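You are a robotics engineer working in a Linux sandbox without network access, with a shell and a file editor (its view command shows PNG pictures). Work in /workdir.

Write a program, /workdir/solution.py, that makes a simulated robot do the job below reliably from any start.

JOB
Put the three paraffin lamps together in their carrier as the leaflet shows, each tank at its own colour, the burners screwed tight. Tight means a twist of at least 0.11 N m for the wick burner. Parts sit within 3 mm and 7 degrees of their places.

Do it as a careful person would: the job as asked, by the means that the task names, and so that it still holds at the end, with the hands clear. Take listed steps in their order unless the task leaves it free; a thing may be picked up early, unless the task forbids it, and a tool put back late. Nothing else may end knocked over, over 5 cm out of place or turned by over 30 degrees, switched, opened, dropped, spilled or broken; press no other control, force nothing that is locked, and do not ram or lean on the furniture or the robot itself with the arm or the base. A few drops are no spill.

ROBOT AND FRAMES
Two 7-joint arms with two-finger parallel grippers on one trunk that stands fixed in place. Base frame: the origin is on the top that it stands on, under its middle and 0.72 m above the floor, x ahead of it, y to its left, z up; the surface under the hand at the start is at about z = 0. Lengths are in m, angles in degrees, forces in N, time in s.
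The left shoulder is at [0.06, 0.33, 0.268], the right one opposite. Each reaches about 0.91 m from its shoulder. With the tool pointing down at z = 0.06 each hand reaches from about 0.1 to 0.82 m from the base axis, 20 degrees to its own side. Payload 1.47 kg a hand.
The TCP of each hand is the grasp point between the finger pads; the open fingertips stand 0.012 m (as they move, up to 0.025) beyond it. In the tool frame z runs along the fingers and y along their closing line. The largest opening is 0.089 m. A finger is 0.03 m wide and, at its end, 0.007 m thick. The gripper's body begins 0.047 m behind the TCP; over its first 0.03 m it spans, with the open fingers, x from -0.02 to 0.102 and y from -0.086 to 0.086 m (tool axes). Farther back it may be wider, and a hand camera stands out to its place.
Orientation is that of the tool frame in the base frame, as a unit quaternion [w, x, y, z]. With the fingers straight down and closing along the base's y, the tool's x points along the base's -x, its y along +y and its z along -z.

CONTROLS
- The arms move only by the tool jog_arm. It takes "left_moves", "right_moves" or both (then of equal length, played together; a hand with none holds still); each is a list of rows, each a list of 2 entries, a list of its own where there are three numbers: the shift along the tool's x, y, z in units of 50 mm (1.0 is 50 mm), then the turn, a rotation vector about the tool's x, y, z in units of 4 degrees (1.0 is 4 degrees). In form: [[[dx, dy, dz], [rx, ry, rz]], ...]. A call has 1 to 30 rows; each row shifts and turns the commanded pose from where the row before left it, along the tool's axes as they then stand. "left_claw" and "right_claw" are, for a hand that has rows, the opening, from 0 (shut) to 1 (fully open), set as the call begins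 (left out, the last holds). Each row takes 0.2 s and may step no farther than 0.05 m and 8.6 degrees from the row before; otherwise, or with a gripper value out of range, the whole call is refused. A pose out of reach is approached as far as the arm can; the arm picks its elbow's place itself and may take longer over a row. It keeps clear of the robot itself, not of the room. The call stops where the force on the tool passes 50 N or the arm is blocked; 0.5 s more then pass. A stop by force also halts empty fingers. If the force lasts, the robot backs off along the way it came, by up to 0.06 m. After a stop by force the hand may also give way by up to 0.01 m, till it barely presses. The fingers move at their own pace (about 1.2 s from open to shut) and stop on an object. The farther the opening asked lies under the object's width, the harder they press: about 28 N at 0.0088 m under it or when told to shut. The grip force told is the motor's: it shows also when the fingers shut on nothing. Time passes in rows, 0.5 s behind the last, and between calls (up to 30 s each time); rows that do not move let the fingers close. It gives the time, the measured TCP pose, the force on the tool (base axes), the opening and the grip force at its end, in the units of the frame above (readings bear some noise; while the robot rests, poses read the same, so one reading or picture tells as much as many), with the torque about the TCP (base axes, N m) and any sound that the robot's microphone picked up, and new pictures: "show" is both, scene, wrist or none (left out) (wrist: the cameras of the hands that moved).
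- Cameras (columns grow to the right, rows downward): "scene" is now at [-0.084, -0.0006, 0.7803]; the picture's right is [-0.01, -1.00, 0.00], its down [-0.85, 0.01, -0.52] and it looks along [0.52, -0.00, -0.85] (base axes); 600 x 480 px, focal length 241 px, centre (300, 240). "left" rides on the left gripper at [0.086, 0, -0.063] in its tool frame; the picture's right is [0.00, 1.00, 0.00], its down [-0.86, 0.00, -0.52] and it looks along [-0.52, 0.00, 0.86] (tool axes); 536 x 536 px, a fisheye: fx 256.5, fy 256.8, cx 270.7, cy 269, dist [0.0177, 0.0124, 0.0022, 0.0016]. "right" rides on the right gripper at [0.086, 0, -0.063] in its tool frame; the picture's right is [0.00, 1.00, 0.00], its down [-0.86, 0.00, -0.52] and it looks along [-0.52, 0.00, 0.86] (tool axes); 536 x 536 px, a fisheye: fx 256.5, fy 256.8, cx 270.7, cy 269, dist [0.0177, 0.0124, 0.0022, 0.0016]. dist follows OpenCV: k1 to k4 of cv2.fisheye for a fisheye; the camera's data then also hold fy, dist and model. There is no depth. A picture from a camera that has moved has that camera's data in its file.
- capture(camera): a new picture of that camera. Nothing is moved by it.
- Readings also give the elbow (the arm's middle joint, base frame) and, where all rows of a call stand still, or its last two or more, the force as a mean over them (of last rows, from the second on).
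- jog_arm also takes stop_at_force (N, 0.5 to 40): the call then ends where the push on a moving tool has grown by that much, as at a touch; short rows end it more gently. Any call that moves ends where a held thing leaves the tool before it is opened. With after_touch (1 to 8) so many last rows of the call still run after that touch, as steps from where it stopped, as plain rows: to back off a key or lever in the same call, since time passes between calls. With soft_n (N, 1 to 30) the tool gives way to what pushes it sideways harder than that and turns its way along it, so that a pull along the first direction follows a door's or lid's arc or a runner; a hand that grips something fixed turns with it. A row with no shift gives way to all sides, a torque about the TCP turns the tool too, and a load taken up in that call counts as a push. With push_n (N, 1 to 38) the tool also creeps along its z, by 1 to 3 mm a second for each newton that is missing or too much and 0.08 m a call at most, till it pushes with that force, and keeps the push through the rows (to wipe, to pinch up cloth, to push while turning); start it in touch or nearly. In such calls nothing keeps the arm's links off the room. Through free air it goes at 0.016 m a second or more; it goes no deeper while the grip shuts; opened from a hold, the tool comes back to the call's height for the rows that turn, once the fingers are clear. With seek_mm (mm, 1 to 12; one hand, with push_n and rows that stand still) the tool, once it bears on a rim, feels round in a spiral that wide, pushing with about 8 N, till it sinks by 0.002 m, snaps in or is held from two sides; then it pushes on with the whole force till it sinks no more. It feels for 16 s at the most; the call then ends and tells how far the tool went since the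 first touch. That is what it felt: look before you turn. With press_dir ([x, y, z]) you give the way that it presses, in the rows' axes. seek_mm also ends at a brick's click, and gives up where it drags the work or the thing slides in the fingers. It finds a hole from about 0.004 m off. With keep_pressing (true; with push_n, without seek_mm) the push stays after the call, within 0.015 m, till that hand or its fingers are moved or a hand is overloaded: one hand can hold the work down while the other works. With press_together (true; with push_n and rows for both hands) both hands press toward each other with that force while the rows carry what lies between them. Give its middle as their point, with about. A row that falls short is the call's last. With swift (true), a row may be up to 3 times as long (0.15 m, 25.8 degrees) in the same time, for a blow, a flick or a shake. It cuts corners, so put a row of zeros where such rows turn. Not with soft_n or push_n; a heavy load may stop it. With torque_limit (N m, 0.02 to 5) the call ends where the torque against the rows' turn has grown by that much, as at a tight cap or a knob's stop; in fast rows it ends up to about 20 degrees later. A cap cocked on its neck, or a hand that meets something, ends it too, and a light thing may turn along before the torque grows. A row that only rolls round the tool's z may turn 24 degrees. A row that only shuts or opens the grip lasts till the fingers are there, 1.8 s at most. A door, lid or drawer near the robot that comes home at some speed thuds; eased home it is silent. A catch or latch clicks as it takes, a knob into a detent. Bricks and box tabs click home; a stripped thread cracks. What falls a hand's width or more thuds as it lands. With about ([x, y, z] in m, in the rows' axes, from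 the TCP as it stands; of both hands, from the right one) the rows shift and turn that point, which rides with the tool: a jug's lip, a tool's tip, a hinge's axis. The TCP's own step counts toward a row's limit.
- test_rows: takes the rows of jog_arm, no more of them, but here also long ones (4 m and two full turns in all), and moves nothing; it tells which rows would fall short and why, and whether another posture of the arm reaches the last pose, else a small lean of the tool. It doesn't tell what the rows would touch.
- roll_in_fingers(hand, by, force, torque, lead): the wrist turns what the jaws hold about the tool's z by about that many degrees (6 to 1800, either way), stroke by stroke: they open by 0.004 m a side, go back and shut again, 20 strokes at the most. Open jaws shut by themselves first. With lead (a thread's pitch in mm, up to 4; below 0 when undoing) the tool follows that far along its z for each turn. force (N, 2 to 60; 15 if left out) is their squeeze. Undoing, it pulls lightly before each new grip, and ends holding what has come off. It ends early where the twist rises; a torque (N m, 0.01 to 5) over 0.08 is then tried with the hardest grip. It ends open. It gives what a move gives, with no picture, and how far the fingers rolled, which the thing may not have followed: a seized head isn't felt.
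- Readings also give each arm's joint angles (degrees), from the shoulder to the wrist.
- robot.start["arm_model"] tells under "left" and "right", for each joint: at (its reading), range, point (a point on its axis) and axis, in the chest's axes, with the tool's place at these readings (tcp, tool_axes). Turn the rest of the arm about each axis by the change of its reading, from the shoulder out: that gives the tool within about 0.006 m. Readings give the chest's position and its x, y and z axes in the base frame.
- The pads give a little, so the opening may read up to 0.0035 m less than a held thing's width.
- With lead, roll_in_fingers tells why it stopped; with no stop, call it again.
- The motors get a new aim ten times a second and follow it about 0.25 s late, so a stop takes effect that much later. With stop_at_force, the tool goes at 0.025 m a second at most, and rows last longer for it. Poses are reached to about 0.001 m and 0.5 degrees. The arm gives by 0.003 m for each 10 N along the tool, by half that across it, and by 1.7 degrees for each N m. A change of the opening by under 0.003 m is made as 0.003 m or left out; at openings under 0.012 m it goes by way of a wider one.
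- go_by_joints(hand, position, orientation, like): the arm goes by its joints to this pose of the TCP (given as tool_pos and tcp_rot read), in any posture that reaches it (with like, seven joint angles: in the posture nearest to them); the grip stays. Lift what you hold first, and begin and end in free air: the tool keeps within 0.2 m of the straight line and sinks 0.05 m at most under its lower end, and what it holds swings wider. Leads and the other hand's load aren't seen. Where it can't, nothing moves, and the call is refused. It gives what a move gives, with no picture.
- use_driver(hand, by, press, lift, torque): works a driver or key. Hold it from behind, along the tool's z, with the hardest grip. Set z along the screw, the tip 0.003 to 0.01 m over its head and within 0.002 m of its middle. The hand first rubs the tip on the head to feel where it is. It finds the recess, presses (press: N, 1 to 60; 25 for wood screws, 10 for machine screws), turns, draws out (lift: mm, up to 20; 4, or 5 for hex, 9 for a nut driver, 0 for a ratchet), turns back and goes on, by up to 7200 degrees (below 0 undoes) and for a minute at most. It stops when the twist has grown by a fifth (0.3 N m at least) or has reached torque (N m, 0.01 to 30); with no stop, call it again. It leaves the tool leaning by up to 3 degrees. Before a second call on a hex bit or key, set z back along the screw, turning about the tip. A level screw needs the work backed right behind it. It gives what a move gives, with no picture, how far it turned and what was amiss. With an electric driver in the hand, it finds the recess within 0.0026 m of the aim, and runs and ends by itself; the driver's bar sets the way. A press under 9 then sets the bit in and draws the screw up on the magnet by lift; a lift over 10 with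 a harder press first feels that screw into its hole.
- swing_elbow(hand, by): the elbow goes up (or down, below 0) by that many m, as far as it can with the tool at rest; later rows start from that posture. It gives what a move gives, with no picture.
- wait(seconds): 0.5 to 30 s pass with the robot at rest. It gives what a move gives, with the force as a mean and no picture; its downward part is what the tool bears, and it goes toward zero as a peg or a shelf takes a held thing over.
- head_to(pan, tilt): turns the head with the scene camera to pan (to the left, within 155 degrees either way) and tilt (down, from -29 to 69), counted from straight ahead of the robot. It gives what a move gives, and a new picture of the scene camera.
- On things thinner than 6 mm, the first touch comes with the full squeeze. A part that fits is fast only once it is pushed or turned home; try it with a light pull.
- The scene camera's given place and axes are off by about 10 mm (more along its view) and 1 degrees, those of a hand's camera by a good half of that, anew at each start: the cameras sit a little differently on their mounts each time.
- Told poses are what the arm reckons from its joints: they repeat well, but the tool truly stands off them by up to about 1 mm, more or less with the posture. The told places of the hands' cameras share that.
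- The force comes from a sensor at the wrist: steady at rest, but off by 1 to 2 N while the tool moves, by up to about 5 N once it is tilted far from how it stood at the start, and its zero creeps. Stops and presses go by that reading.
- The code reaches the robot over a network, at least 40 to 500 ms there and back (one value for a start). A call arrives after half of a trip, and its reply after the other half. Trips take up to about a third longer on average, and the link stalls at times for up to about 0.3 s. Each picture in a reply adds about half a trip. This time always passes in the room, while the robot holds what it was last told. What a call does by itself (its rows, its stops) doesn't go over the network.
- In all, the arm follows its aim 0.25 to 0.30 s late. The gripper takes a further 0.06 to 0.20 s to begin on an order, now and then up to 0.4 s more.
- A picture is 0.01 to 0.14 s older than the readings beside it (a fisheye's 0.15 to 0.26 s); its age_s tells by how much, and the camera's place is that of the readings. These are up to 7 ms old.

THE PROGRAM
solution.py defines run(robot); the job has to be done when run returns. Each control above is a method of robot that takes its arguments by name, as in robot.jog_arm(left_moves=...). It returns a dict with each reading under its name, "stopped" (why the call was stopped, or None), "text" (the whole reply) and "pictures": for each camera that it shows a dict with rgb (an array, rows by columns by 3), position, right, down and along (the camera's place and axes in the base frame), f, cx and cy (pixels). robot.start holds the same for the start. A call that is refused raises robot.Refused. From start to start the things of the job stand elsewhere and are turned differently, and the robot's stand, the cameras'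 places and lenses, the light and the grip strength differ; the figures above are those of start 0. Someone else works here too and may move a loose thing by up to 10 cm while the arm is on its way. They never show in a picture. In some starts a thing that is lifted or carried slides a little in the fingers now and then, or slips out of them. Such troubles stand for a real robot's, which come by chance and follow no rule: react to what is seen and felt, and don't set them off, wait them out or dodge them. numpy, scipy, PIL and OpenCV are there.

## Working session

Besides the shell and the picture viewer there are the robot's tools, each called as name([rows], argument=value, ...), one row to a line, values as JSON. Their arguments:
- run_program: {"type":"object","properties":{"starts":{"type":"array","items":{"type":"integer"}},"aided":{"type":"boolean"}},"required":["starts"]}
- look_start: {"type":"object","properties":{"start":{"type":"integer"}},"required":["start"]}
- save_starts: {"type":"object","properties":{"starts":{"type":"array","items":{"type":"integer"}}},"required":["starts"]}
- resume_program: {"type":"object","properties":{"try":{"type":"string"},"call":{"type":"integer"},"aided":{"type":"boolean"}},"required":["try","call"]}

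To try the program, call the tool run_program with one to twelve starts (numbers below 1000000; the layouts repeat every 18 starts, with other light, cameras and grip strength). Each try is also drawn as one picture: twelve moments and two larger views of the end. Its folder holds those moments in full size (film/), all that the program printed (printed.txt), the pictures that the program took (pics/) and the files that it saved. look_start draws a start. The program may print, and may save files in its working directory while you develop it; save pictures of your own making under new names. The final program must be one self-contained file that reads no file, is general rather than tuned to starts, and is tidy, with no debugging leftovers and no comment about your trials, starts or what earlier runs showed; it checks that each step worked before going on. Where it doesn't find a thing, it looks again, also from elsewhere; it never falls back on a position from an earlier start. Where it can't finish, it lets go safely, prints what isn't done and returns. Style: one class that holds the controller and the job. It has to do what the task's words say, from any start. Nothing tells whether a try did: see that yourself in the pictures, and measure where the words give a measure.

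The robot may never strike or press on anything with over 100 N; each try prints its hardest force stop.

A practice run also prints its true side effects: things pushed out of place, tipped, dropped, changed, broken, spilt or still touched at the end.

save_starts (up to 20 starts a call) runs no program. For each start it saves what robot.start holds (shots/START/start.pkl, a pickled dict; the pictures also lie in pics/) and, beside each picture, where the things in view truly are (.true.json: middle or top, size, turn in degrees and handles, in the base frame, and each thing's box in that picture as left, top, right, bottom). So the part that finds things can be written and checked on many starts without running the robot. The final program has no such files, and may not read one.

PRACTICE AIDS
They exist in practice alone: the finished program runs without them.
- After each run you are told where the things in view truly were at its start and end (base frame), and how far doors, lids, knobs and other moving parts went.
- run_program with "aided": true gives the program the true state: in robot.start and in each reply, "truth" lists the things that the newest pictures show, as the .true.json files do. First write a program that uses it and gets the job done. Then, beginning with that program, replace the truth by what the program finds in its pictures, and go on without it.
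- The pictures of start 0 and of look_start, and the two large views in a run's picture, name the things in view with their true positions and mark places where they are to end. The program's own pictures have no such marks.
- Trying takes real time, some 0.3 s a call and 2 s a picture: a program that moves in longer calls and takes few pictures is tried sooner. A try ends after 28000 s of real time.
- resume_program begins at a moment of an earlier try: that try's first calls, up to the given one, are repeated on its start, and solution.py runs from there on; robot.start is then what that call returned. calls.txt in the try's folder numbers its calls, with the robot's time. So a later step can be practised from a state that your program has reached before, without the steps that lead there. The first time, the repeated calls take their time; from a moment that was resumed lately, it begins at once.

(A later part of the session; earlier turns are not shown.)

```bash
cd /workdir; cat src/c_motion.py
```

```text
class LampJob:
    """The controller and the job."""

    def __init__(self, robot):
        self.robot = robot
        self.reading = robot.start
        self.random = np.random.default_rng(0)
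        self.arms = {hand: self.build_arm(hand) for hand in HANDS}
        self.things = [Record(kind="stand", pose=np.eye(4))]
        self.room, self.carrier, self.rack, self.rail = (Record(kind=kind, pose=None)
                                                         for kind in ("room", "carrier", "rack", "rail"))
        self.places = [Record(step=step, paint=paint, kind=f"{paint} tank" if step == "tank" else step,
                              part=None, done=False, retakes=0, turned=0.0) for step in STEPS for paint in PAINTS]
        self.unexplored = True
        self.misses, self.phantoms = [], []
        self.held = {hand: None for hand in HANDS}
        self.correction = {hand: np.eye(4) for hand in HANDS}
        self.casts = {hand: [] for hand in HANDS}

    # Readings and commands

    def command(self, name, **arguments):
        self.reading = getattr(self.robot, name)(**arguments)
        return self.reading

    def tool(self, hand):
        w, x, y, z = self.reading[hand + "_tcp_rot"]
        return nudge(np.r_[self.reading[hand + "_tool_pos"], Rotation.from_quat([x, y, z, w]).as_rotvec()])

    def joints(self, hand):
        return np.radians(self.reading[hand + "_joint angles"])

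    def opening(self, hand):
        return float(np.clip(self.reading[hand + "_gripper_width"], 0, FULL_OPENING))

    def set_opening(self, hand, opening, **options):
        """Stand still while the fingers go to an opening, or stay as they are for None."""
        if opening is not None:
            options[hand + "_claw"] = float(np.clip(opening / FULL_OPENING, 0, 1))
        return self.command("jog_arm", **{hand + "_moves": [[[0, 0, 0], [0, 0, 0]]]}, **options)

    def glide(self, hand, *goals, step=0.025, **options):
        """Move the tool along straight lines through some poses. Tells whether it got there without being stopped."""
        poses = [self.tool(hand)]
        for start, goal in zip(poses + list(goals), goals):
            way = invert(start) @ goal
            swing = np.degrees(Rotation.from_matrix(way[:3, :3]).magnitude())
            most = 31 - len(poses) if goal is goals[-1] else 10
            count = min(int(max(np.linalg.norm(way[:3, 3]) / step, swing / 6)) + 1, most)
            poses += [blend(start, goal, (i + 1) / count) for i in range(count)]
        steps = [invert(a) @ b for a, b in zip(poses, poses[1:])]
        rows = [[(s[:3, 3] / 0.05).tolist(), (Rotation.from_matrix(s[:3, :3]).as_rotvec(degrees=True) / 4).tolist()]
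                for s in steps]
        return not self.command("jog_arm", **{hand + "_moves": rows}, **options)["stopped"]

    def rise(self, hand, by):
        return self.glide(hand, shift(z=by) @ self.tool(hand))

    # Kinematics

    def build_arm(self, hand):
        """Joint twists, balls that fill the links, and a table of postures to start searches from."""
        model, chest = self.robot.start["arm_model"][hand], np.array(self.robot.start["chest position"])
        points, axes = np.array(model["point"]) + chest, unit(np.array(model["axis"], float))
        twists = np.zeros((7, 4, 4))
        twists[:, :3, :3] = np.cross(np.eye(3), axes[:, None])
        twists[:, :3, 3] = -np.cross(axes, points)
        tool = shift(*(np.array(model["tcp"]) + chest))
        tool[:3, :3] = Rotation.from_matrix(np.array(model["tool_axes"]).T).as_matrix()
        shoulder, elbow, wrist, flange = points[[1, 3, 4, 6]]
        upper, fore = unit(points[2] - shoulder), axes[4] * np.sign((wrist - elbow) @ axes[4])
        a, b, c = axes[[1, 3, 5]] * np.array([[1], [-1], [-1]]) * (1 if hand == "right" else -1)
        bend = wrist - 0.3425 * fore
        spine = [(shoulder * [1, 1, 0], 0, 0), (shoulder, 0, 0.05), (shoulder + 0.065 * a, 1, 0.052),
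                 (shoulder + 0.06 * a + 0.118 * upper, 2, 0.052), (shoulder + 0.11 * upper - 0.005 * a, 2, 0.052),
                 (shoulder + 0.21 * upper, 2, 0.046),
                 (0.4 * elbow + 0.6 * (shoulder + 0.255 * upper) - 0.014 * b, 3, 0.046),
                 (elbow - 0.017 * b, 3, 0.046), (elbow + 0.068 * b, 3, 0.045), (bend + 0.098 * fore + 0.062 * b, 4, 0.043),
                 (bend + 0.09 * fore, 4, 0.045), (bend + 0.185 * fore, 4, 0.042),
                 (wrist + 0.05 * c - 0.085 * fore, 5, 0.033), (wrist + 0.048 * c, 5, 0.039), (wrist - 0.022 * c, 5, 0.042),
                 (flange - 0.1 * tool[:3, 2] - 0.006 * c, 6, 0.047), (flange, 6, 0.042)]
        balls = np.array([(*point, 1, radius + 0.005, link) for (p, _, _), (q, link, radius) in zip(spine, spine[1:])
                          for point in np.linspace(q, p, int(np.linalg.norm(q - p) / 0.045) + 1, endpoint=False)])
        arm = Record(at=np.radians(model["at"]), limits=np.radians(model["range"]).T, points=points, axes=axes,
                     twists=twists, tool=tool, balls=balls[:, :4], radii=balls[:, 4], link=balls[:, 5].astype(int))
        seeds = self.random.normal([0, -0.2, 0, 2.1, 0, 1.3, 0], [1.2, 0.7, 0.7, 0.6, 0.9, 0.7, 0], (40000, 7))
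        arm.seeds = seeds[np.all((seeds > arm.limits[0]) & (seeds < arm.limits[1]), 1)]
        arm.seed_tools = self.links(arm, arm.seeds)[:, 7] @ tool
        arm.seed_tree = cKDTree(np.c_[arm.seed_tools[:, :3, 3], 0.25 * arm.seed_tools[:, :3, 2]])
        return arm

    @staticmethod
    def links(arm, postures):
        """How each link has moved from the model's posture, for a batch of postures."""
        frames = np.tile(np.eye(4), (len(postures), 8, 1, 1))
        for j, twist in enumerate(arm.twists):
            a = (postures[:, j] - arm.at[j])[:, None, None]
            frames[:, j + 1] = frames[:, j] @ (np.eye(4) + np.sin(a) * twist + (1 - np.cos(a)) * (twist @ twist))
        return frames

    def solve(self, arm, goals, postures, rounds=14):
        """Damped inverse kinematics for a batch. Gives the postures and which of them reach their goals."""
        for _ in range(rounds):
            frames = self.links(arm, postures)
            tools = frames[:, 7] @ arm.tool
            axes = np.einsum("njab,jb->nja", frames[:, :7, :3, :3], arm.axes)
            points = np.einsum("njab,jb->nja", frames[:, :7, :3, :3], arm.points) + frames[:, :7, :3, 3]
            twist = np.cross(tools[:, :3, :3], goals[:, :3, :3], axis=1).sum(2) / 2
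            error = np.c_[goals[:, :3, 3] - tools[:, :3, 3], 0.3 * twist]
            jacobian = np.concatenate([np.cross(axes, tools[:, None, :3, 3] - points), 0.3 * axes], 2)
            normal = jacobian.transpose(0, 2, 1) @ jacobian + 2e-4 * np.eye(6)
            step = (jacobian @ np.linalg.solve(normal, error[..., None]))[..., 0]
            step *= 0.4 / np.maximum(np.abs(step).max(1, keepdims=True), 0.4)
            postures = np.clip(postures + step, arm.limits[0] + 0.03, arm.limits[1] - 0.03)
        return postures, np.abs(tools - goals).max((1, 2)) < 5e-4

    def seeds(self, hand, goals, count):
        arm = self.arms[hand]
        index = arm.seed_tree.query(np.c_[goals[:, :3, 3], 0.25 * goals[:, :3, 2]], count - 1)[1]
        present = np.broadcast_to(self.joints(hand), (len(goals), 1, 7))
        postures = np.concatenate([arm.seeds[index], present], 1)
        tools = (self.links(arm, postures.reshape(-1, 7))[:, 7] @ arm.tool).reshape(len(goals), count, 4, 4)
        along = np.einsum("ksab,ka->ksb", tools[..., :3, :2], goals[:, :3, 0])
        roll = np.arctan2(along[..., 1], along[..., 0]) * np.sign(arm.axes[6] @ arm.tool[:3, 2])
        postures[..., 6] = (postures[..., 6] + roll + np.pi) % (2 * np.pi) - np.pi
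        return postures.reshape(-1, 7)

    # Keeping clear

    def solids(self, without=()):
        """Everything on and around the table that isn't in a hand."""
        loose = [t for t in self.things if not any(t is u for u in (*without, *self.held.values()))]
        unknown = [box((-1, 1), (-1, 1), (0, 0.095))] if self.unexplored else []
        return [solid for thing in loose for solid in placed(thing.pose, SHAPES[thing.kind])] + unknown

    def surroundings(self, hand, without=(), parked=True):
        """What a hand has to keep clear of: the things, and the other arm as it stands or will stand when parked."""
        other = OTHER[hand]
        balls = self.robot_balls(other, np.r_[PARKED, self.joints(other)[6]] if parked else self.joints(other))
        return Record(solids=self.solids(without), balls=balls[balls[:, 3] > 0.01] + [0, 0, 0, 0.015])

    def hand_balls(self, hand, opening=None):
        """Balls that fill the gripper and what it holds, in the tool frame."""
        balls = gripper_balls(self.opening(hand) if opening is None else opening)
        part = self.held[hand]
        if part is None:
            return balls
        load = [(*apply(part.grip @ s.pose, point), s.half.min()) for s in SHAPES[part.kind]
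                for point in np.array(np.meshgrid(*[np.unique([h, 0, -h]) for h in s.half - s.half.min()])).reshape(3, -1).T]
        return np.vstack([balls, load])

    def robot_balls(self, hand, posture):
        """Balls that fill an arm and its gripper, in the base frame."""
        arm, balls = self.arms[hand], gripper_balls(self.opening(hand))
        frames = self.links(arm, posture[None])[0]
        tool = self.tool(hand) if np.array_equal(posture, self.joints(hand)) else frames[7] @ arm.tool
        return np.vstack([np.c_[np.einsum("mab,mb->ma", frames[arm.link, :3], arm.balls), arm.radii],
                          np.c_[apply(tool, balls[:, :3]), balls[:, 3]]])

    @staticmethod
    def room_at(centres, around, limit):
        """Free space around points, not told beyond the limit."""
        room, flat = distance(centres, around.solids, limit), centres.reshape(-1, 3).T.copy()
        outside = np.linalg.norm(around.balls[:, :3] - np.clip(around.balls[:, :3], flat.min(1), flat.max(1)), axis=1)
        for ball in around.balls[outside < around.balls[:, 3] + limit]:
            room = np.minimum(room, np.linalg.norm(flat - ball[:3, None], axis=0).reshape(room.shape) - ball[3])
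        return room

    def hand_gaps(self, tools, balls, around):
        """Free space around each ball of the hand, for a batch of tool poses."""
        return self.room_at(balls[:, :3] @ tools[:, :3, :3].transpose(0, 2, 1) + tools[:, None, :3, 3], around, 0.07) - balls[:, 3]

    def arm_gaps(self, arm, frames, around):
        """Free space around the moving links, toward the room, the other arm and the arm's own trunk."""
        centres = np.einsum("nmab,mb->nma", frames[:, arm.link, :3], arm.balls)
        moving, inner, outer = arm.link > 0, arm.link <= 2, arm.link >= 5
        elbow_play = 0.015 * np.isin(arm.link, (3, 4))
        gaps = self.room_at(centres[:, moving], around, 0.14) - (arm.radii + elbow_play)[moving]
        bulk = gripper_balls(FULL_OPENING)
        bulk = bulk[bulk[:, 3] > 0.01]
        tools = frames[:, 7] @ arm.tool
        ends = np.concatenate([centres[:, outer], bulk[:, :3] @ tools[:, :3, :3].transpose(0, 2, 1) + tools[:, None, :3, 3]], 1)
        own = (np.linalg.norm(ends[:, :, None] - centres[:, None, inner], axis=3) - arm.radii[inner]).min(2)
        return np.c_[gaps, own - np.r_[arm.radii[outer], bulk[:, 3] + 0.02]]

    def rate(self, hand, paths, balls, around, margin=0.001, tries=14):
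        """Best postures for each candidate path of tool poses, and its cost (infinite where it can't be done)."""
        arm, paths = self.arms[hand], np.array(paths)
        count, length = paths.shape[:2]
        if count > 100:
            halves = [self.rate(hand, half, balls, around, margin, tries) for half in np.array_split(paths, 2)]
            return [np.concatenate(results) for results in zip(*halves)]
        best, costs, free = np.zeros((count, length, 7)), np.full(count, np.inf), np.arange(count)
        for tested in (balls[balls[:, 3] > 0.01], balls):
            gaps = self.hand_gaps(paths[free].reshape(-1, 4, 4), tested, around).reshape(len(free), -1)
            free, gaps = free[gaps.min(1) > margin], gaps[gaps.min(1) > margin]
            if len(free) == 0:
                return best, costs
        closeness = np.exp(-gaps / np.tile(0.002 + 0.3 * balls[:, 3], length))
        costs[free] = 3 * closeness.max(1) + 0.2 * closeness.sum(1) / length
        postures, chain, strain = self.seeds(hand, paths[free, 0], tries), [], 0
        for i in range(length):
            postures, reached = self.solve(arm, np.repeat(paths[free, i], tries, 0), postures, 8 if i else 16)
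            room = self.arm_gaps(arm, self.links(arm, postures), around).min(1)
            slack = np.minimum(postures - arm.limits[0], arm.limits[1] - postures)
            here = (6 * np.exp(-np.maximum(room, 0) / 0.015) + 4 * np.exp(-slack / 0.08).sum(1)
                    + 0.3 * postures[:, 2] ** 2 + 0.1 * postures[:, 4] ** 2 + 2 * np.exp(-(postures[:, 5] / 0.3) ** 2))
            strain = np.maximum(strain, np.where(reached & (room > 0.004) & (slack.min(1) > 0.05), here, np.inf))
            chain.append(postures)
        strain = strain + 0.12 * np.abs(chain[0] - self.joints(hand)) @ [2, 2, 2, 2, 2, 2, 1]
        pick = np.arange(len(free)) * tries + strain.reshape(-1, tries).argmin(1)
        best[free], costs[free] = np.stack(chain, 1)[pick], costs[free] + strain[pick]
        return best, costs

    def route(self, hand, goal, samples):
        """Postures that lead to the goal posture by straight moves of the joints, or None."""
        arm, around, balls = self.arms[hand], self.surroundings(hand, parked=False), self.hand_balls(hand)
        start = self.joints(hand)

        def gaps(postures):
            frames = self.links(arm, postures)
            tools = frames[:, 7] @ arm.tool
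            return np.c_[self.hand_gaps(tools, balls, around), self.arm_gaps(arm, frames, around)], tools

        end_gaps, ends = gaps(np.array([start, goal]))
        steepest = angle(ends[:, :3, 2], -UP).max() + (15 if self.held[hand] else 60)

        def is_free(a, b):
            postures = np.linspace(a, b, int(np.abs(b - a).max() / 0.03) + 2)
            room, tools = gaps(postures)
            away = np.abs(postures[:, None] - [start, goal]).max(2)[..., None]
            needed = np.minimum(0.018, (end_gaps - 0.002 + 0.02 * away).min(1))
            return np.all(room > needed) and angle(tools[:, :3, 2], -UP).max() < steepest

        if is_free(start, goal):
            return [goal]
        shares = np.r_[0, 1, 0, 1, self.random.uniform(0, 1, samples)]
        spread = np.r_[0, 0, 0, 0, self.random.uniform(0, 0.12, samples)]
        lifts = np.r_[0.06, 0.06, 0.15, 0.15, self.random.uniform(0.03, 0.3, samples)]
        seeds = start + shares[:, None] * (goal - start) + 5 * spread[:, None] * self.random.normal(size=(len(shares), 7))
        goals = self.links(arm, seeds)[:, 7] @ arm.tool
        for pose, share, wide, lift in zip(goals, shares, spread, lifts):
            line = blend(ends[0], ends[1], share)
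            axis = np.cross(pose[:3, 2], line[:3, 2])
            pose[:] = nudge(np.r_[0, 0, 0, unit(axis) * np.radians(angle(pose[:3, 2], line[:3, 2]))]) @ pose
            pose[:3, 3] = line[:3, 3] + lift * UP + wide * self.random.normal(size=3) * [1, 1, 0]
        postures, reached = self.solve(arm, goals, seeds)
        nodes = np.vstack([start, goal, postures[reached & (gaps(postures)[0].min(1) > 0.01)]])
        lengths = np.linalg.norm((nodes[:, None] - nodes) * [1, 1, 1, 1, 0.7, 0.7, 0.3], axis=2) + 0.3
        cleared = {(0, 1): False}
        for _ in range(4 * samples):
            for (i, j), free in cleared.items():
                if not free:
                    lengths[i, j] = lengths[j, i] = 0
            before, way = dijkstra(lengths, indices=1, return_predecessors=True)[1], [0]
            while before[way[-1]] >= 0:
                way.append(before[way[-1]])
            if len(way) == 1:
                break
            for edge in (tuple(sorted(pair)) for pair in zip(way, way[1:])):
                if edge not in cleared:
                    cleared[edge] = is_free(*nodes[list(edge)])
                if not cleared[edge]:
                    break
            else:
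                return list(nodes[way[1:]])
        return None

    def travel(self, hand, goal):
        """Go to a posture through free air, in hops short enough to stay on the checked way."""
        arm, finer = self.arms[hand], 1
        for samples in (30, 100, 200):
            way = self.route(hand, goal, samples)
            if way is None:
                continue
            try:
                for a, b in zip([self.joints(hand)] + way, way):
                    hops = finer * (int(np.max(np.abs(b - a) / [1, 0.8, 1, 0.8, 1.2, 1, 2.6])) + 1)
                    for posture in np.linspace(a, b, hops + 1)[1:]:
                        pose = self.links(arm, posture[None])[0, 7] @ arm.tool
                        x, y, z, w = Rotation.from_matrix(pose[:3, :3]).as_quat().tolist()
                        if self.command("go_by_joints", hand=hand, position=pose[:3, 3].tolist(), orientation=[w, x, y, z],
                                        like=np.degrees(posture).tolist())["stopped"]:
                            return False
                return True
            except self.robot.Refused:
                finer *= 2
                self.rise(hand, 0.02)
        return False

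    def go_to_best(self, hand, poses, penalties=0.0, margin=0.012):
        """Go to the most convenient of several tool poses. Gives its index, or None."""
        self.park(OTHER[hand])
        postures, costs = self.rate(hand, [[pose] for pose in poses], self.hand_balls(hand), self.surroundings(hand), margin)
        costs = costs + penalties
        for i in np.argsort(costs)[:4]:
            if np.isfinite(costs[i]) and self.travel(hand, postures[i, 0]):
                return i
        return None

    def park(self, hand):
        """Raise an arm out of the other's way, with its shoulder turned to the back."""
        return self.is_parked(hand) or self.travel(hand, np.r_[PARKED, self.joints(hand)[6]])

    def is_parked(self, hand):
        return np.abs(PARKED - self.joints(hand)[:6])[[1, 3, 5]].max() < 0.05
```

```bash
cd /workdir; cat src/d_vision.py
```

```text
    # Seeing

    def make_view(self, hand, picture):
        """A wrist picture with its camera, its colour maps and how far it sees past the robot itself."""
        told = shift(*picture["position"])
        told[:3, :3] = Rotation.from_matrix(np.array([picture["right"], picture["down"], picture["along"]]).T).as_matrix()
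        rgb = np.ascontiguousarray(picture["rgb"], np.uint8)
        self.casts[hand] = [*self.casts[hand], colour_cast(rgb)][:6]
        view = Record(hand=hand, told=told, pose=told @ self.correction[hand], tool=told @ invert(CAMERA_MOUNT),
                      lens=np.r_[picture["dist"][::-1], 1], focal=np.array([picture["f"], picture["fy"]]),
                      centre=np.array([picture["cx"], picture["cy"]]), rgb=rgb,
                      maps=colour_maps((rgb + 8.0) / np.median(self.casts[hand], 0) - 8),
                      robot=np.vstack([self.robot_balls(h, self.joints(h)) for h in HANDS]))
        self.shade(view)
        return view

    @staticmethod
    def shade(view):
        rows, columns = view.rgb.shape[:2]
        view.coverage = None
        view.range = np.zeros((rows, columns), np.float32)
        cv2.circle(view.range, (columns // 2, rows // 2), int(0.53 * columns), 9.0, -1)
        view.range[:5] = view.range[-5:] = view.range[:, :5] = view.range[:, -5:] = 0
        offsets, radii = view.robot[:, :3] - view.pose[:3, 3], view.robot[:, 3]
        lengths = np.linalg.norm(offsets, axis=1)
        across = unit(np.cross(offsets, view.pose[:3, 0]))
        around = np.linspace(0, 2 * np.pi, 16, endpoint=False)[:, None, None]
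        rims = offsets + 1.2 * radii[:, None] * (np.cos(around) * across + np.sin(around) * np.cross(unit(offsets), across))
        pixels = project(view, rims + view.pose[:3, 3]).round().astype(np.int32)
        shown = (lengths > 1.5 * radii) & (angle(offsets, view.pose[:3, 2]) < 85)
        for i in sorted(np.flatnonzero(shown), key=lambda i: -lengths[i]):
            cv2.fillConvexPoly(view.range, pixels[:, i].copy(), float(lengths[i]))

    def is_visible(self, view, points, without=()):
        """Which points a view shows, past the robot and the other things."""
        eye = view.pose[:3, 3]
        lengths, rays = np.linalg.norm(points - eye, axis=1), unit(points - eye)
        column, row = np.clip(project(view, points).round().astype(int), 0, len(view.range) - 1).T
        visible = lengths < view.range[row, column]
        for thing in self.things:
            if thing.kind != "room" and not any(thing is other for other in without):
                away = thing.pose[:3, 3] - eye
                near = np.flatnonzero(visible & (away @ away - (rays @ away) ** 2 < mesh(thing.kind).radius ** 2))
                if len(near):
                    hits = depths(thing.kind, -away @ thing.pose[:3, :3], rays[near] @ thing.pose[:3, :3])
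                    visible[near] = hits.min(1) > lengths[near] - 0.002
        return visible

    def borders(self, thing, pose, views, reach):
        """For each view, the visible outline of a thing at this pose and the borders found near it."""
        shape = "fallen reflector" if thing.kind == "reflector" and abs(pose[2, 0]) > 0.7 else thing.kind
        for view in views:
            points, outward, colours = outline(shape, apply(invert(pose), view.pose[:3, 3]))
            points, outward = apply(pose, points), outward @ pose[:3, :3].T
            seen = self.is_visible(view, points, [thing]) if len(points) else []
            if np.sum(seen) > 5:
                points, outward, colours = points[seen], outward[seen], colours[seen]
                yield view, points, outward, colours, *find_borders(view, points, outward, colours, reach)

    def likeness(self, thing, pose, views, missed=20.0, granted=0.0):
        """The share of a thing's visible outline that the views bear out, with so many points missed or granted before."""
        found, total = granted, missed + granted
        for *_, colours, offsets, clear, _ in self.borders(thing, pose, views, 0.002):
            faint = colours == COLOURS.index("glass")
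            found += np.sum(clear * np.exp(-(offsets / np.where(faint, 4, 1.3)) ** 2) * np.where(faint, 0.5, 1))
            total += np.sum(np.where(faint, 0.5, 1))
        return found / max(total, 1.0)

    def fit(self, thing, pose, views, spread, reaches, pivot=None, calibrate=None):
        """Refine a pose until the thing's outline lies on the borders in the views.

        The spread tells how far the pose may be off, in millimetres along and degrees about the axes of the pivot.
        With a hand to calibrate, the place of its camera is refined along with it. The last unknown is a common
        swelling of the outline, so that blur isn't taken for nearness.
        """
        if pivot is None:
            pivot = shift(*apply(pose, UP * LOOKS[thing.kind].middle) if thing.kind in LOOKS else pose[:3, 3])
        prior = np.r_[np.multiply(spread, np.repeat([0.001, np.pi / 180], 3)), np.repeat([0.008, 0.012], 3), 0.5] ** -2.0
        first, moved = invert(pivot) @ pose, np.zeros(13)
        for reach in reaches:
            rows = []
            for view, points, outward, colours, offsets, clear, pixel in self.borders(thing, pose, views, reach / 1000):
                slopes = [np.c_[outward @ frame[:3, :3], np.cross(points - frame[:3, 3], outward) @ frame[:3, :3]]
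                          for frame in (shift(*(pivot[:3, :3] @ moved[:3])) @ pivot, view.pose)]
                noise = pixel * np.where(colours == COLOURS.index("glass"), 5, 1)
                rows.append(np.c_[slopes[0], slopes[1] * -float(view.hand == calibrate), pixel, offsets * pixel, clear, noise])
            if not rows:
                break
            rows = np.vstack(rows)
            slopes, (misses, clear, noise), step = rows[:, :13], rows[:, 13:].T, np.zeros(13)
            for tolerance in (0.5, 0.3, 0.15):
                outlier = (misses - slopes @ step) / (tolerance * reach / 1000 + 0.4 * noise)
                weighted = slopes.T * clear / (3 * noise * (1 + outlier ** 2)) ** 2
                step = np.linalg.solve(weighted @ slopes + np.diag(prior), weighted @ misses - prior * moved)
            moved[:12] += step[:12]
            pose = pivot @ nudge(moved) @ first
            if calibrate:
                self.correction[calibrate] = self.correction[calibrate] @ nudge(step[6:])
                for view in views:
                    view.pose = view.told @ self.correction[view.hand]
        return pose

    def best_fit(self, thing, poses, views, spread, reach=10, favour=0.0):
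        """The likeness and the refined pose of the best of several guesses, of which the first may be favoured."""
        guesses = [(pose, favour * (i == 0)) for i, pose in enumerate(poses)]
        for keep, reaches in ((5, (reach, 0.7 * reach)), (2, (5, 4, 3)), (1, (2, 1.5, 1))):
            guesses = [(self.fit(thing, pose, views, spread, reaches), bonus) for pose, bonus in guesses]
            guesses.sort(key=lambda guess: -self.likeness(thing, guess[0], views, 150 * len(views)) - guess[1])
            del guesses[keep:]
        return self.likeness(thing, guesses[0][0], views), guesses[0][0]

    def views_of(self, point, views, count=3):
        """The nearest views that show a point."""
        def remoteness(view):
            probes = np.asarray(point) + 0.02 * np.array([[1, 0, 0], [0, 1, 0], [-1, 0, 0], [0, -1, 0]])
            fixed = [thing for thing in self.things if thing.kind not in ("leaflet", "stand")]
            return np.linalg.norm(point - view.pose[:3, 3]) + 0.3 * np.sum(~self.is_visible(view, probes, fixed))
        ranked = sorted(((remoteness(view), i) for i, view in enumerate(views)))
        return [views[i] for far, i in ranked[:count] if far < 0.9]

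    def from_above(self, views, colour, height):
        """How much of a colour the views see at one height over each cell of the floor plan, and how well they see it."""
        points = np.dstack([FLOOR_PLAN, np.full(FLOOR_PLAN.shape[:2], height)])
        total, weights = np.zeros((2, *points.shape[:2]), np.float32)
        for view in views:
            if view.coverage is None:
                eye, coarse = view.pose[:3, 3], (points * [1, 1, 0] + 0.03 * UP)[1::3, 1::3]
                small = [thing for thing in self.things if thing.kind not in ("leaflet", "stand")]
                seen = self.is_visible(view, coarse.reshape(-1, 3), small).reshape(coarse.shape[:2])
                seen &= self.on_table(eye + (coarse - eye) * eye[2] / (eye[2] - 0.03))
                view.coverage = seen * (1 + (np.linalg.norm(coarse - eye, axis=2) / 0.35) ** 2) ** -3
            weight = cv2.resize(view.coverage, points.shape[1::-1])
            total += weight * sample(view.maps[COLOURS.index(colour)], project(view, points))
            weights += weight
        return total / (weights + 1e-6), ramp(weights, 0.003, 0.02)

    def on_table(self, points):
        if self.room.pose is None:
            return np.ones(points.shape[:-1], bool)
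        return np.all(np.abs(apply(invert(self.room.pose), points)[..., :2] - [0.05, 0]) < [0.395, 0.595], -1)

    def find_carrier(self, views):
        """The carrier's pose from its three coloured strips, or None."""
        found = []
        for view in views:
            plans = [np.multiply(*self.from_above([view], paint, 0.0285)) for paint in PAINTS]
            scores = np.array([sum(np.minimum(patch_mean(plan, (-0.052, -0.034), (y - 0.029, y + 0.029), yaw), 0.5)
                                   - patch_mean(plan, (-0.07, -0.016), (y - 0.04, y + 0.04), yaw)
                                   for plan, y in zip(plans, POCKETS.values())) for yaw in range(-40, 41, 8)])
            yaw, *cell = np.unravel_index(scores.argmax(), scores.shape)
            guess = shift(*FLOOR_PLAN[tuple(cell)]) @ turn("z", 8 * yaw - 40)
            likeness, pose = self.best_fit(self.carrier, [guess], [view], [10, 10, 0.3, 0.1, 0.1, 5])
            if likeness > 0.25 and scores.max() > 0.35:
                found.append((np.linalg.norm(pose[:3, 3] - view.pose[:3, 3]) - likeness, pose))
        return min(found, key=lambda pair: pair[0])[1] if found else None

    def locate_board(self, board, views):
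        """Find the rack or the rail on its side of the table, by its board's reddish hue. Tells whether the views show it."""
        hue, seen = self.from_above(views, "board", 0.008)
        hue -= np.median(np.r_[hue[seen > 0.5], 0.5])
        leftward = apply(invert(self.room.pose), np.dstack([FLOOR_PLAN, 0 * hue]))[..., 1]
        plan = seen * np.clip(hue - 0.07, -0.07, 0.07) * (np.abs(hue - 0.1) < 0.3) * (np.abs(leftward) > 0.16)
        slab, bests = SHAPES[board.kind][0], []
        limits = slab.pose[:2, 3, None] + np.outer(slab.half[:2], [-1, 1])
        for yaw in heading(self.room.pose[:3, 0]) + np.arange(-30, 31, 3):
            score = patch_mean(plan, *limits, yaw) - 0.8 * patch_mean(plan, *(limits + [-0.03, 0.03]), yaw)
            score *= leftward * (1 if board is self.rack else -1) > 0.15
            bests.append((score.max(), shift(*FLOOR_PLAN.reshape(-1, 2)[score.argmax()]) @ turn("z", yaw)))
        known = board.pose is not None
        guesses = [board.pose] * known + [pose for _, pose in sorted(bests, key=lambda best: -best[0])[:5]]
        close = self.views_of(apply(guesses[0], [0, 0.05, 0.04]), views, 5)
        likeness, pose = self.best_fit(board, guesses, close, [10, 10, 0.1, 0.1, 0.1, 5], 15, 0.06 * known)
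        if not known or likeness > max(0.35, self.likeness(board, board.pose, close) + 0.1):
            board.pose = pose
        return likeness > 0.35

    def ground(self, spot):
        """The height of the table, board or carrier under a spot."""
        eye = np.r_[spot[:2], 1.0]
        return max(1 - depths(t.kind, apply(invert(t.pose), eye), -t.pose[2:3, :3]).min()
                   for t in self.things if t.kind in ("room", "carrier", "rack", "rail"))

    def identify(self, part, poses, views):
        """Give a part the likeliest of some poses, squared up where it stands upright or lies flat."""
        favour = 0.04 * (part.kind == "reflector" and part.pose is not None)
        part.likeness, part.pose = self.best_fit(part, poses, views, [8, 8, 4, 8, 8, 15], favour=favour)
        spot, is_round, reaches = middle(part), len(spins(part.kind)) > 2, (5, 3, 2, 1.5, 1)
        if part.kind == "reflector" and abs(part.pose[2, 0]) > 0.997:
            ground = max(self.ground(point) for point in (corners(part)[::7] + 2 * spot) / 3)
            flats = resting_poses(part.kind, spot[:2], ground if abs(spot[2] - ground) < 0.006 else spot[2] - 0.0015)
            flat = max(flats, key=lambda pose: pose[:3, 2] @ part.pose[:3, 2])
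            flat = shift(*spot[:2]) @ turn("z", heading(part.pose[:3, 2]) - heading(flat[:3, 2])) @ shift(*-spot[:2]) @ flat
            part.pose = self.fit(part, flat, views, [3, 3, 0.01, 0.01, 0.01, 3], reaches)
        elif tilt(part.pose) < (30 if is_round else 4):
            upright = shift(*spot - UP * LOOKS[part.kind].middle) @ turn("z", 0 if is_round else heading(part.pose[:3, 0]))
            upright = self.fit(part, upright, views, [3, 3, 2, 0.01, 0.01, 0.01 if is_round else 3], reaches)
            if tilt(part.pose) < 4 or part.kind == "burner" or self.likeness(part, upright, views) > part.likeness - 0.02:
                part.pose = upright
        if is_round and tilt(part.pose) > 1:
            part.pose = part.pose @ turn("z", heading(part.pose[2, :2]))
        return part

    def identify_in_slot(self, part, views):
        """Measure a reflector in the rail. It can tip a little there, and the rail may have been shifted."""
        foot = level(part.pose)
        kept = self.fit(part, foot, views, [1, 1, 0.1, 0.1, 1.5, 1], (4, 3, 2, 1.5, 1), foot)
        shifted = self.fit(part, foot, views, [6, 6, 0.1, 0.1, 1.5, 3], (16, 12, 9, 6, 4, 3, 2, 1.5, 1), foot)
        fits = [(self.likeness(part, pose, views), pose) for pose in (kept, shifted)]
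        part.likeness, part.pose = fits[int(fits[0][0] < 0.72 * fits[1][0])]
        return part

    def is_tipped(self, seat, view):
        """Whether the bright edge of a seated reflector, seen from straight above, lies off to the front or the back."""
        shine = 255 * cv2.GaussianBlur(ramp(ridges(view.rgb.min(2).astype(np.float32), 13), 25, 120), (0, 0), 1.3)
        around = np.radians(np.arange(-60, 61, 4))
        edge, leans = 0.0261 * np.c_[0 * around, np.sin(around), np.cos(around)] + 0.0665 * UP, np.arange(-6, 7)
        bright = sample(shine, project(view, [apply(seat @ turn("y", lean), edge) for lean in leans])).mean(1)
        return bright[np.abs(leans) > 2].max() > 2 * bright[np.abs(leans) < 2].max() + 0.04

    def blobs(self, kind, views, count):
        """Points where the views show a patch of about the size and colour of a part."""
        look, spots = LOOKS[kind], []
        for height in {"burner": (0.022, 0.055), "reflector": (0.004,)}.get(kind, (0.7 * look.middle + 0.005,)):
            plan, seen = self.from_above(views, look.colour, height)
            if kind in ("chimney", "reflector"):
                tinted = [s for t in self.things if t.kind in ("carrier", "leaflet") for s in placed(t.pose, SHAPES[t.kind])]
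                seen *= distance(np.dstack([FLOOR_PLAN, 0 * plan + 0.01]), tinted) > 0.012
                for other in self.things:
                    if family(other.kind) in ("tank", "burner"):
                        seen *= np.linalg.norm(FLOOR_PLAN - middle(other)[:2], axis=2) > 0.018 + 1.7 * LOOKS[other.kind].size
            near, wide = [ndimage.gaussian_filter(plan * seen, size) / (ndimage.gaussian_filter(seen, size) + 1e-6)
                          for size in (look.size / CELL, 2.5 * look.size / CELL)]
            spots += [np.r_[spot, height] for spot in peaks(seen * (near - wide - 0.01), count, 0.02)]
        return spots

    def find_parts(self, kind, views, count):
        """Parts of a kind that the views show and that aren't known yet, the likeliest first."""
        found, others = [], [thing for thing in self.things if thing.kind in LOOKS]
        for spot in self.blobs(kind, views, count):
            close = self.views_of(spot, views)
            if close and all(np.linalg.norm(middle(other)[:2] - spot[:2]) > 0.015 for other in others):
                grounds = [0.011 if spot[2] > 0.05 else 0.004] + [ground for ground in [self.ground(spot)] if ground > 0.02]
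                poses = [pose for ground in grounds for pose in resting_poses(kind, spot[:2], ground)
                         if kind != "burner" or (tilt(pose) < 4) == (ground == 0.011)]
                found.append(self.identify(Record(kind=kind, pose=None, tries=0), poses, close))
        if kind == "reflector":
            found += [self.identify_in_slot(part, self.views_of(middle(part), views)) for part in self.slotted_reflectors()]
        for part in found:
            part.likeness -= self.doubt(part)
        found.sort(key=lambda part: -part.likeness)
        return [part for i, part in enumerate(found) if part.likeness > LOOKS[kind].enough
                and all(np.linalg.norm(middle(part) - middle(other)) > 0.025 for other in found[:i] + others)]

    def doubt(self, part):
        """By how much to lower the likeness of a part that is new: where it lies oddly, or wasn't found before from close by."""
        outside = corners(part)[:, 2].min() < -0.01 or not self.on_table(middle(part))
        mistaken = sum(other.kind == part.kind and np.linalg.norm(middle(other) - middle(part)) < 0.02 for other in self.phantoms)
        return 0.25 * (part.kind in ("chimney", "reflector") and tilt(part.pose) > 45) + 0.3 * outside + 0.12 * mistaken

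    def slotted_reflectors(self):
        return [Record(kind="reflector", pose=self.rail.pose @ shift(x, 0, 0.008), tries=0) for x in SLOTS]
```

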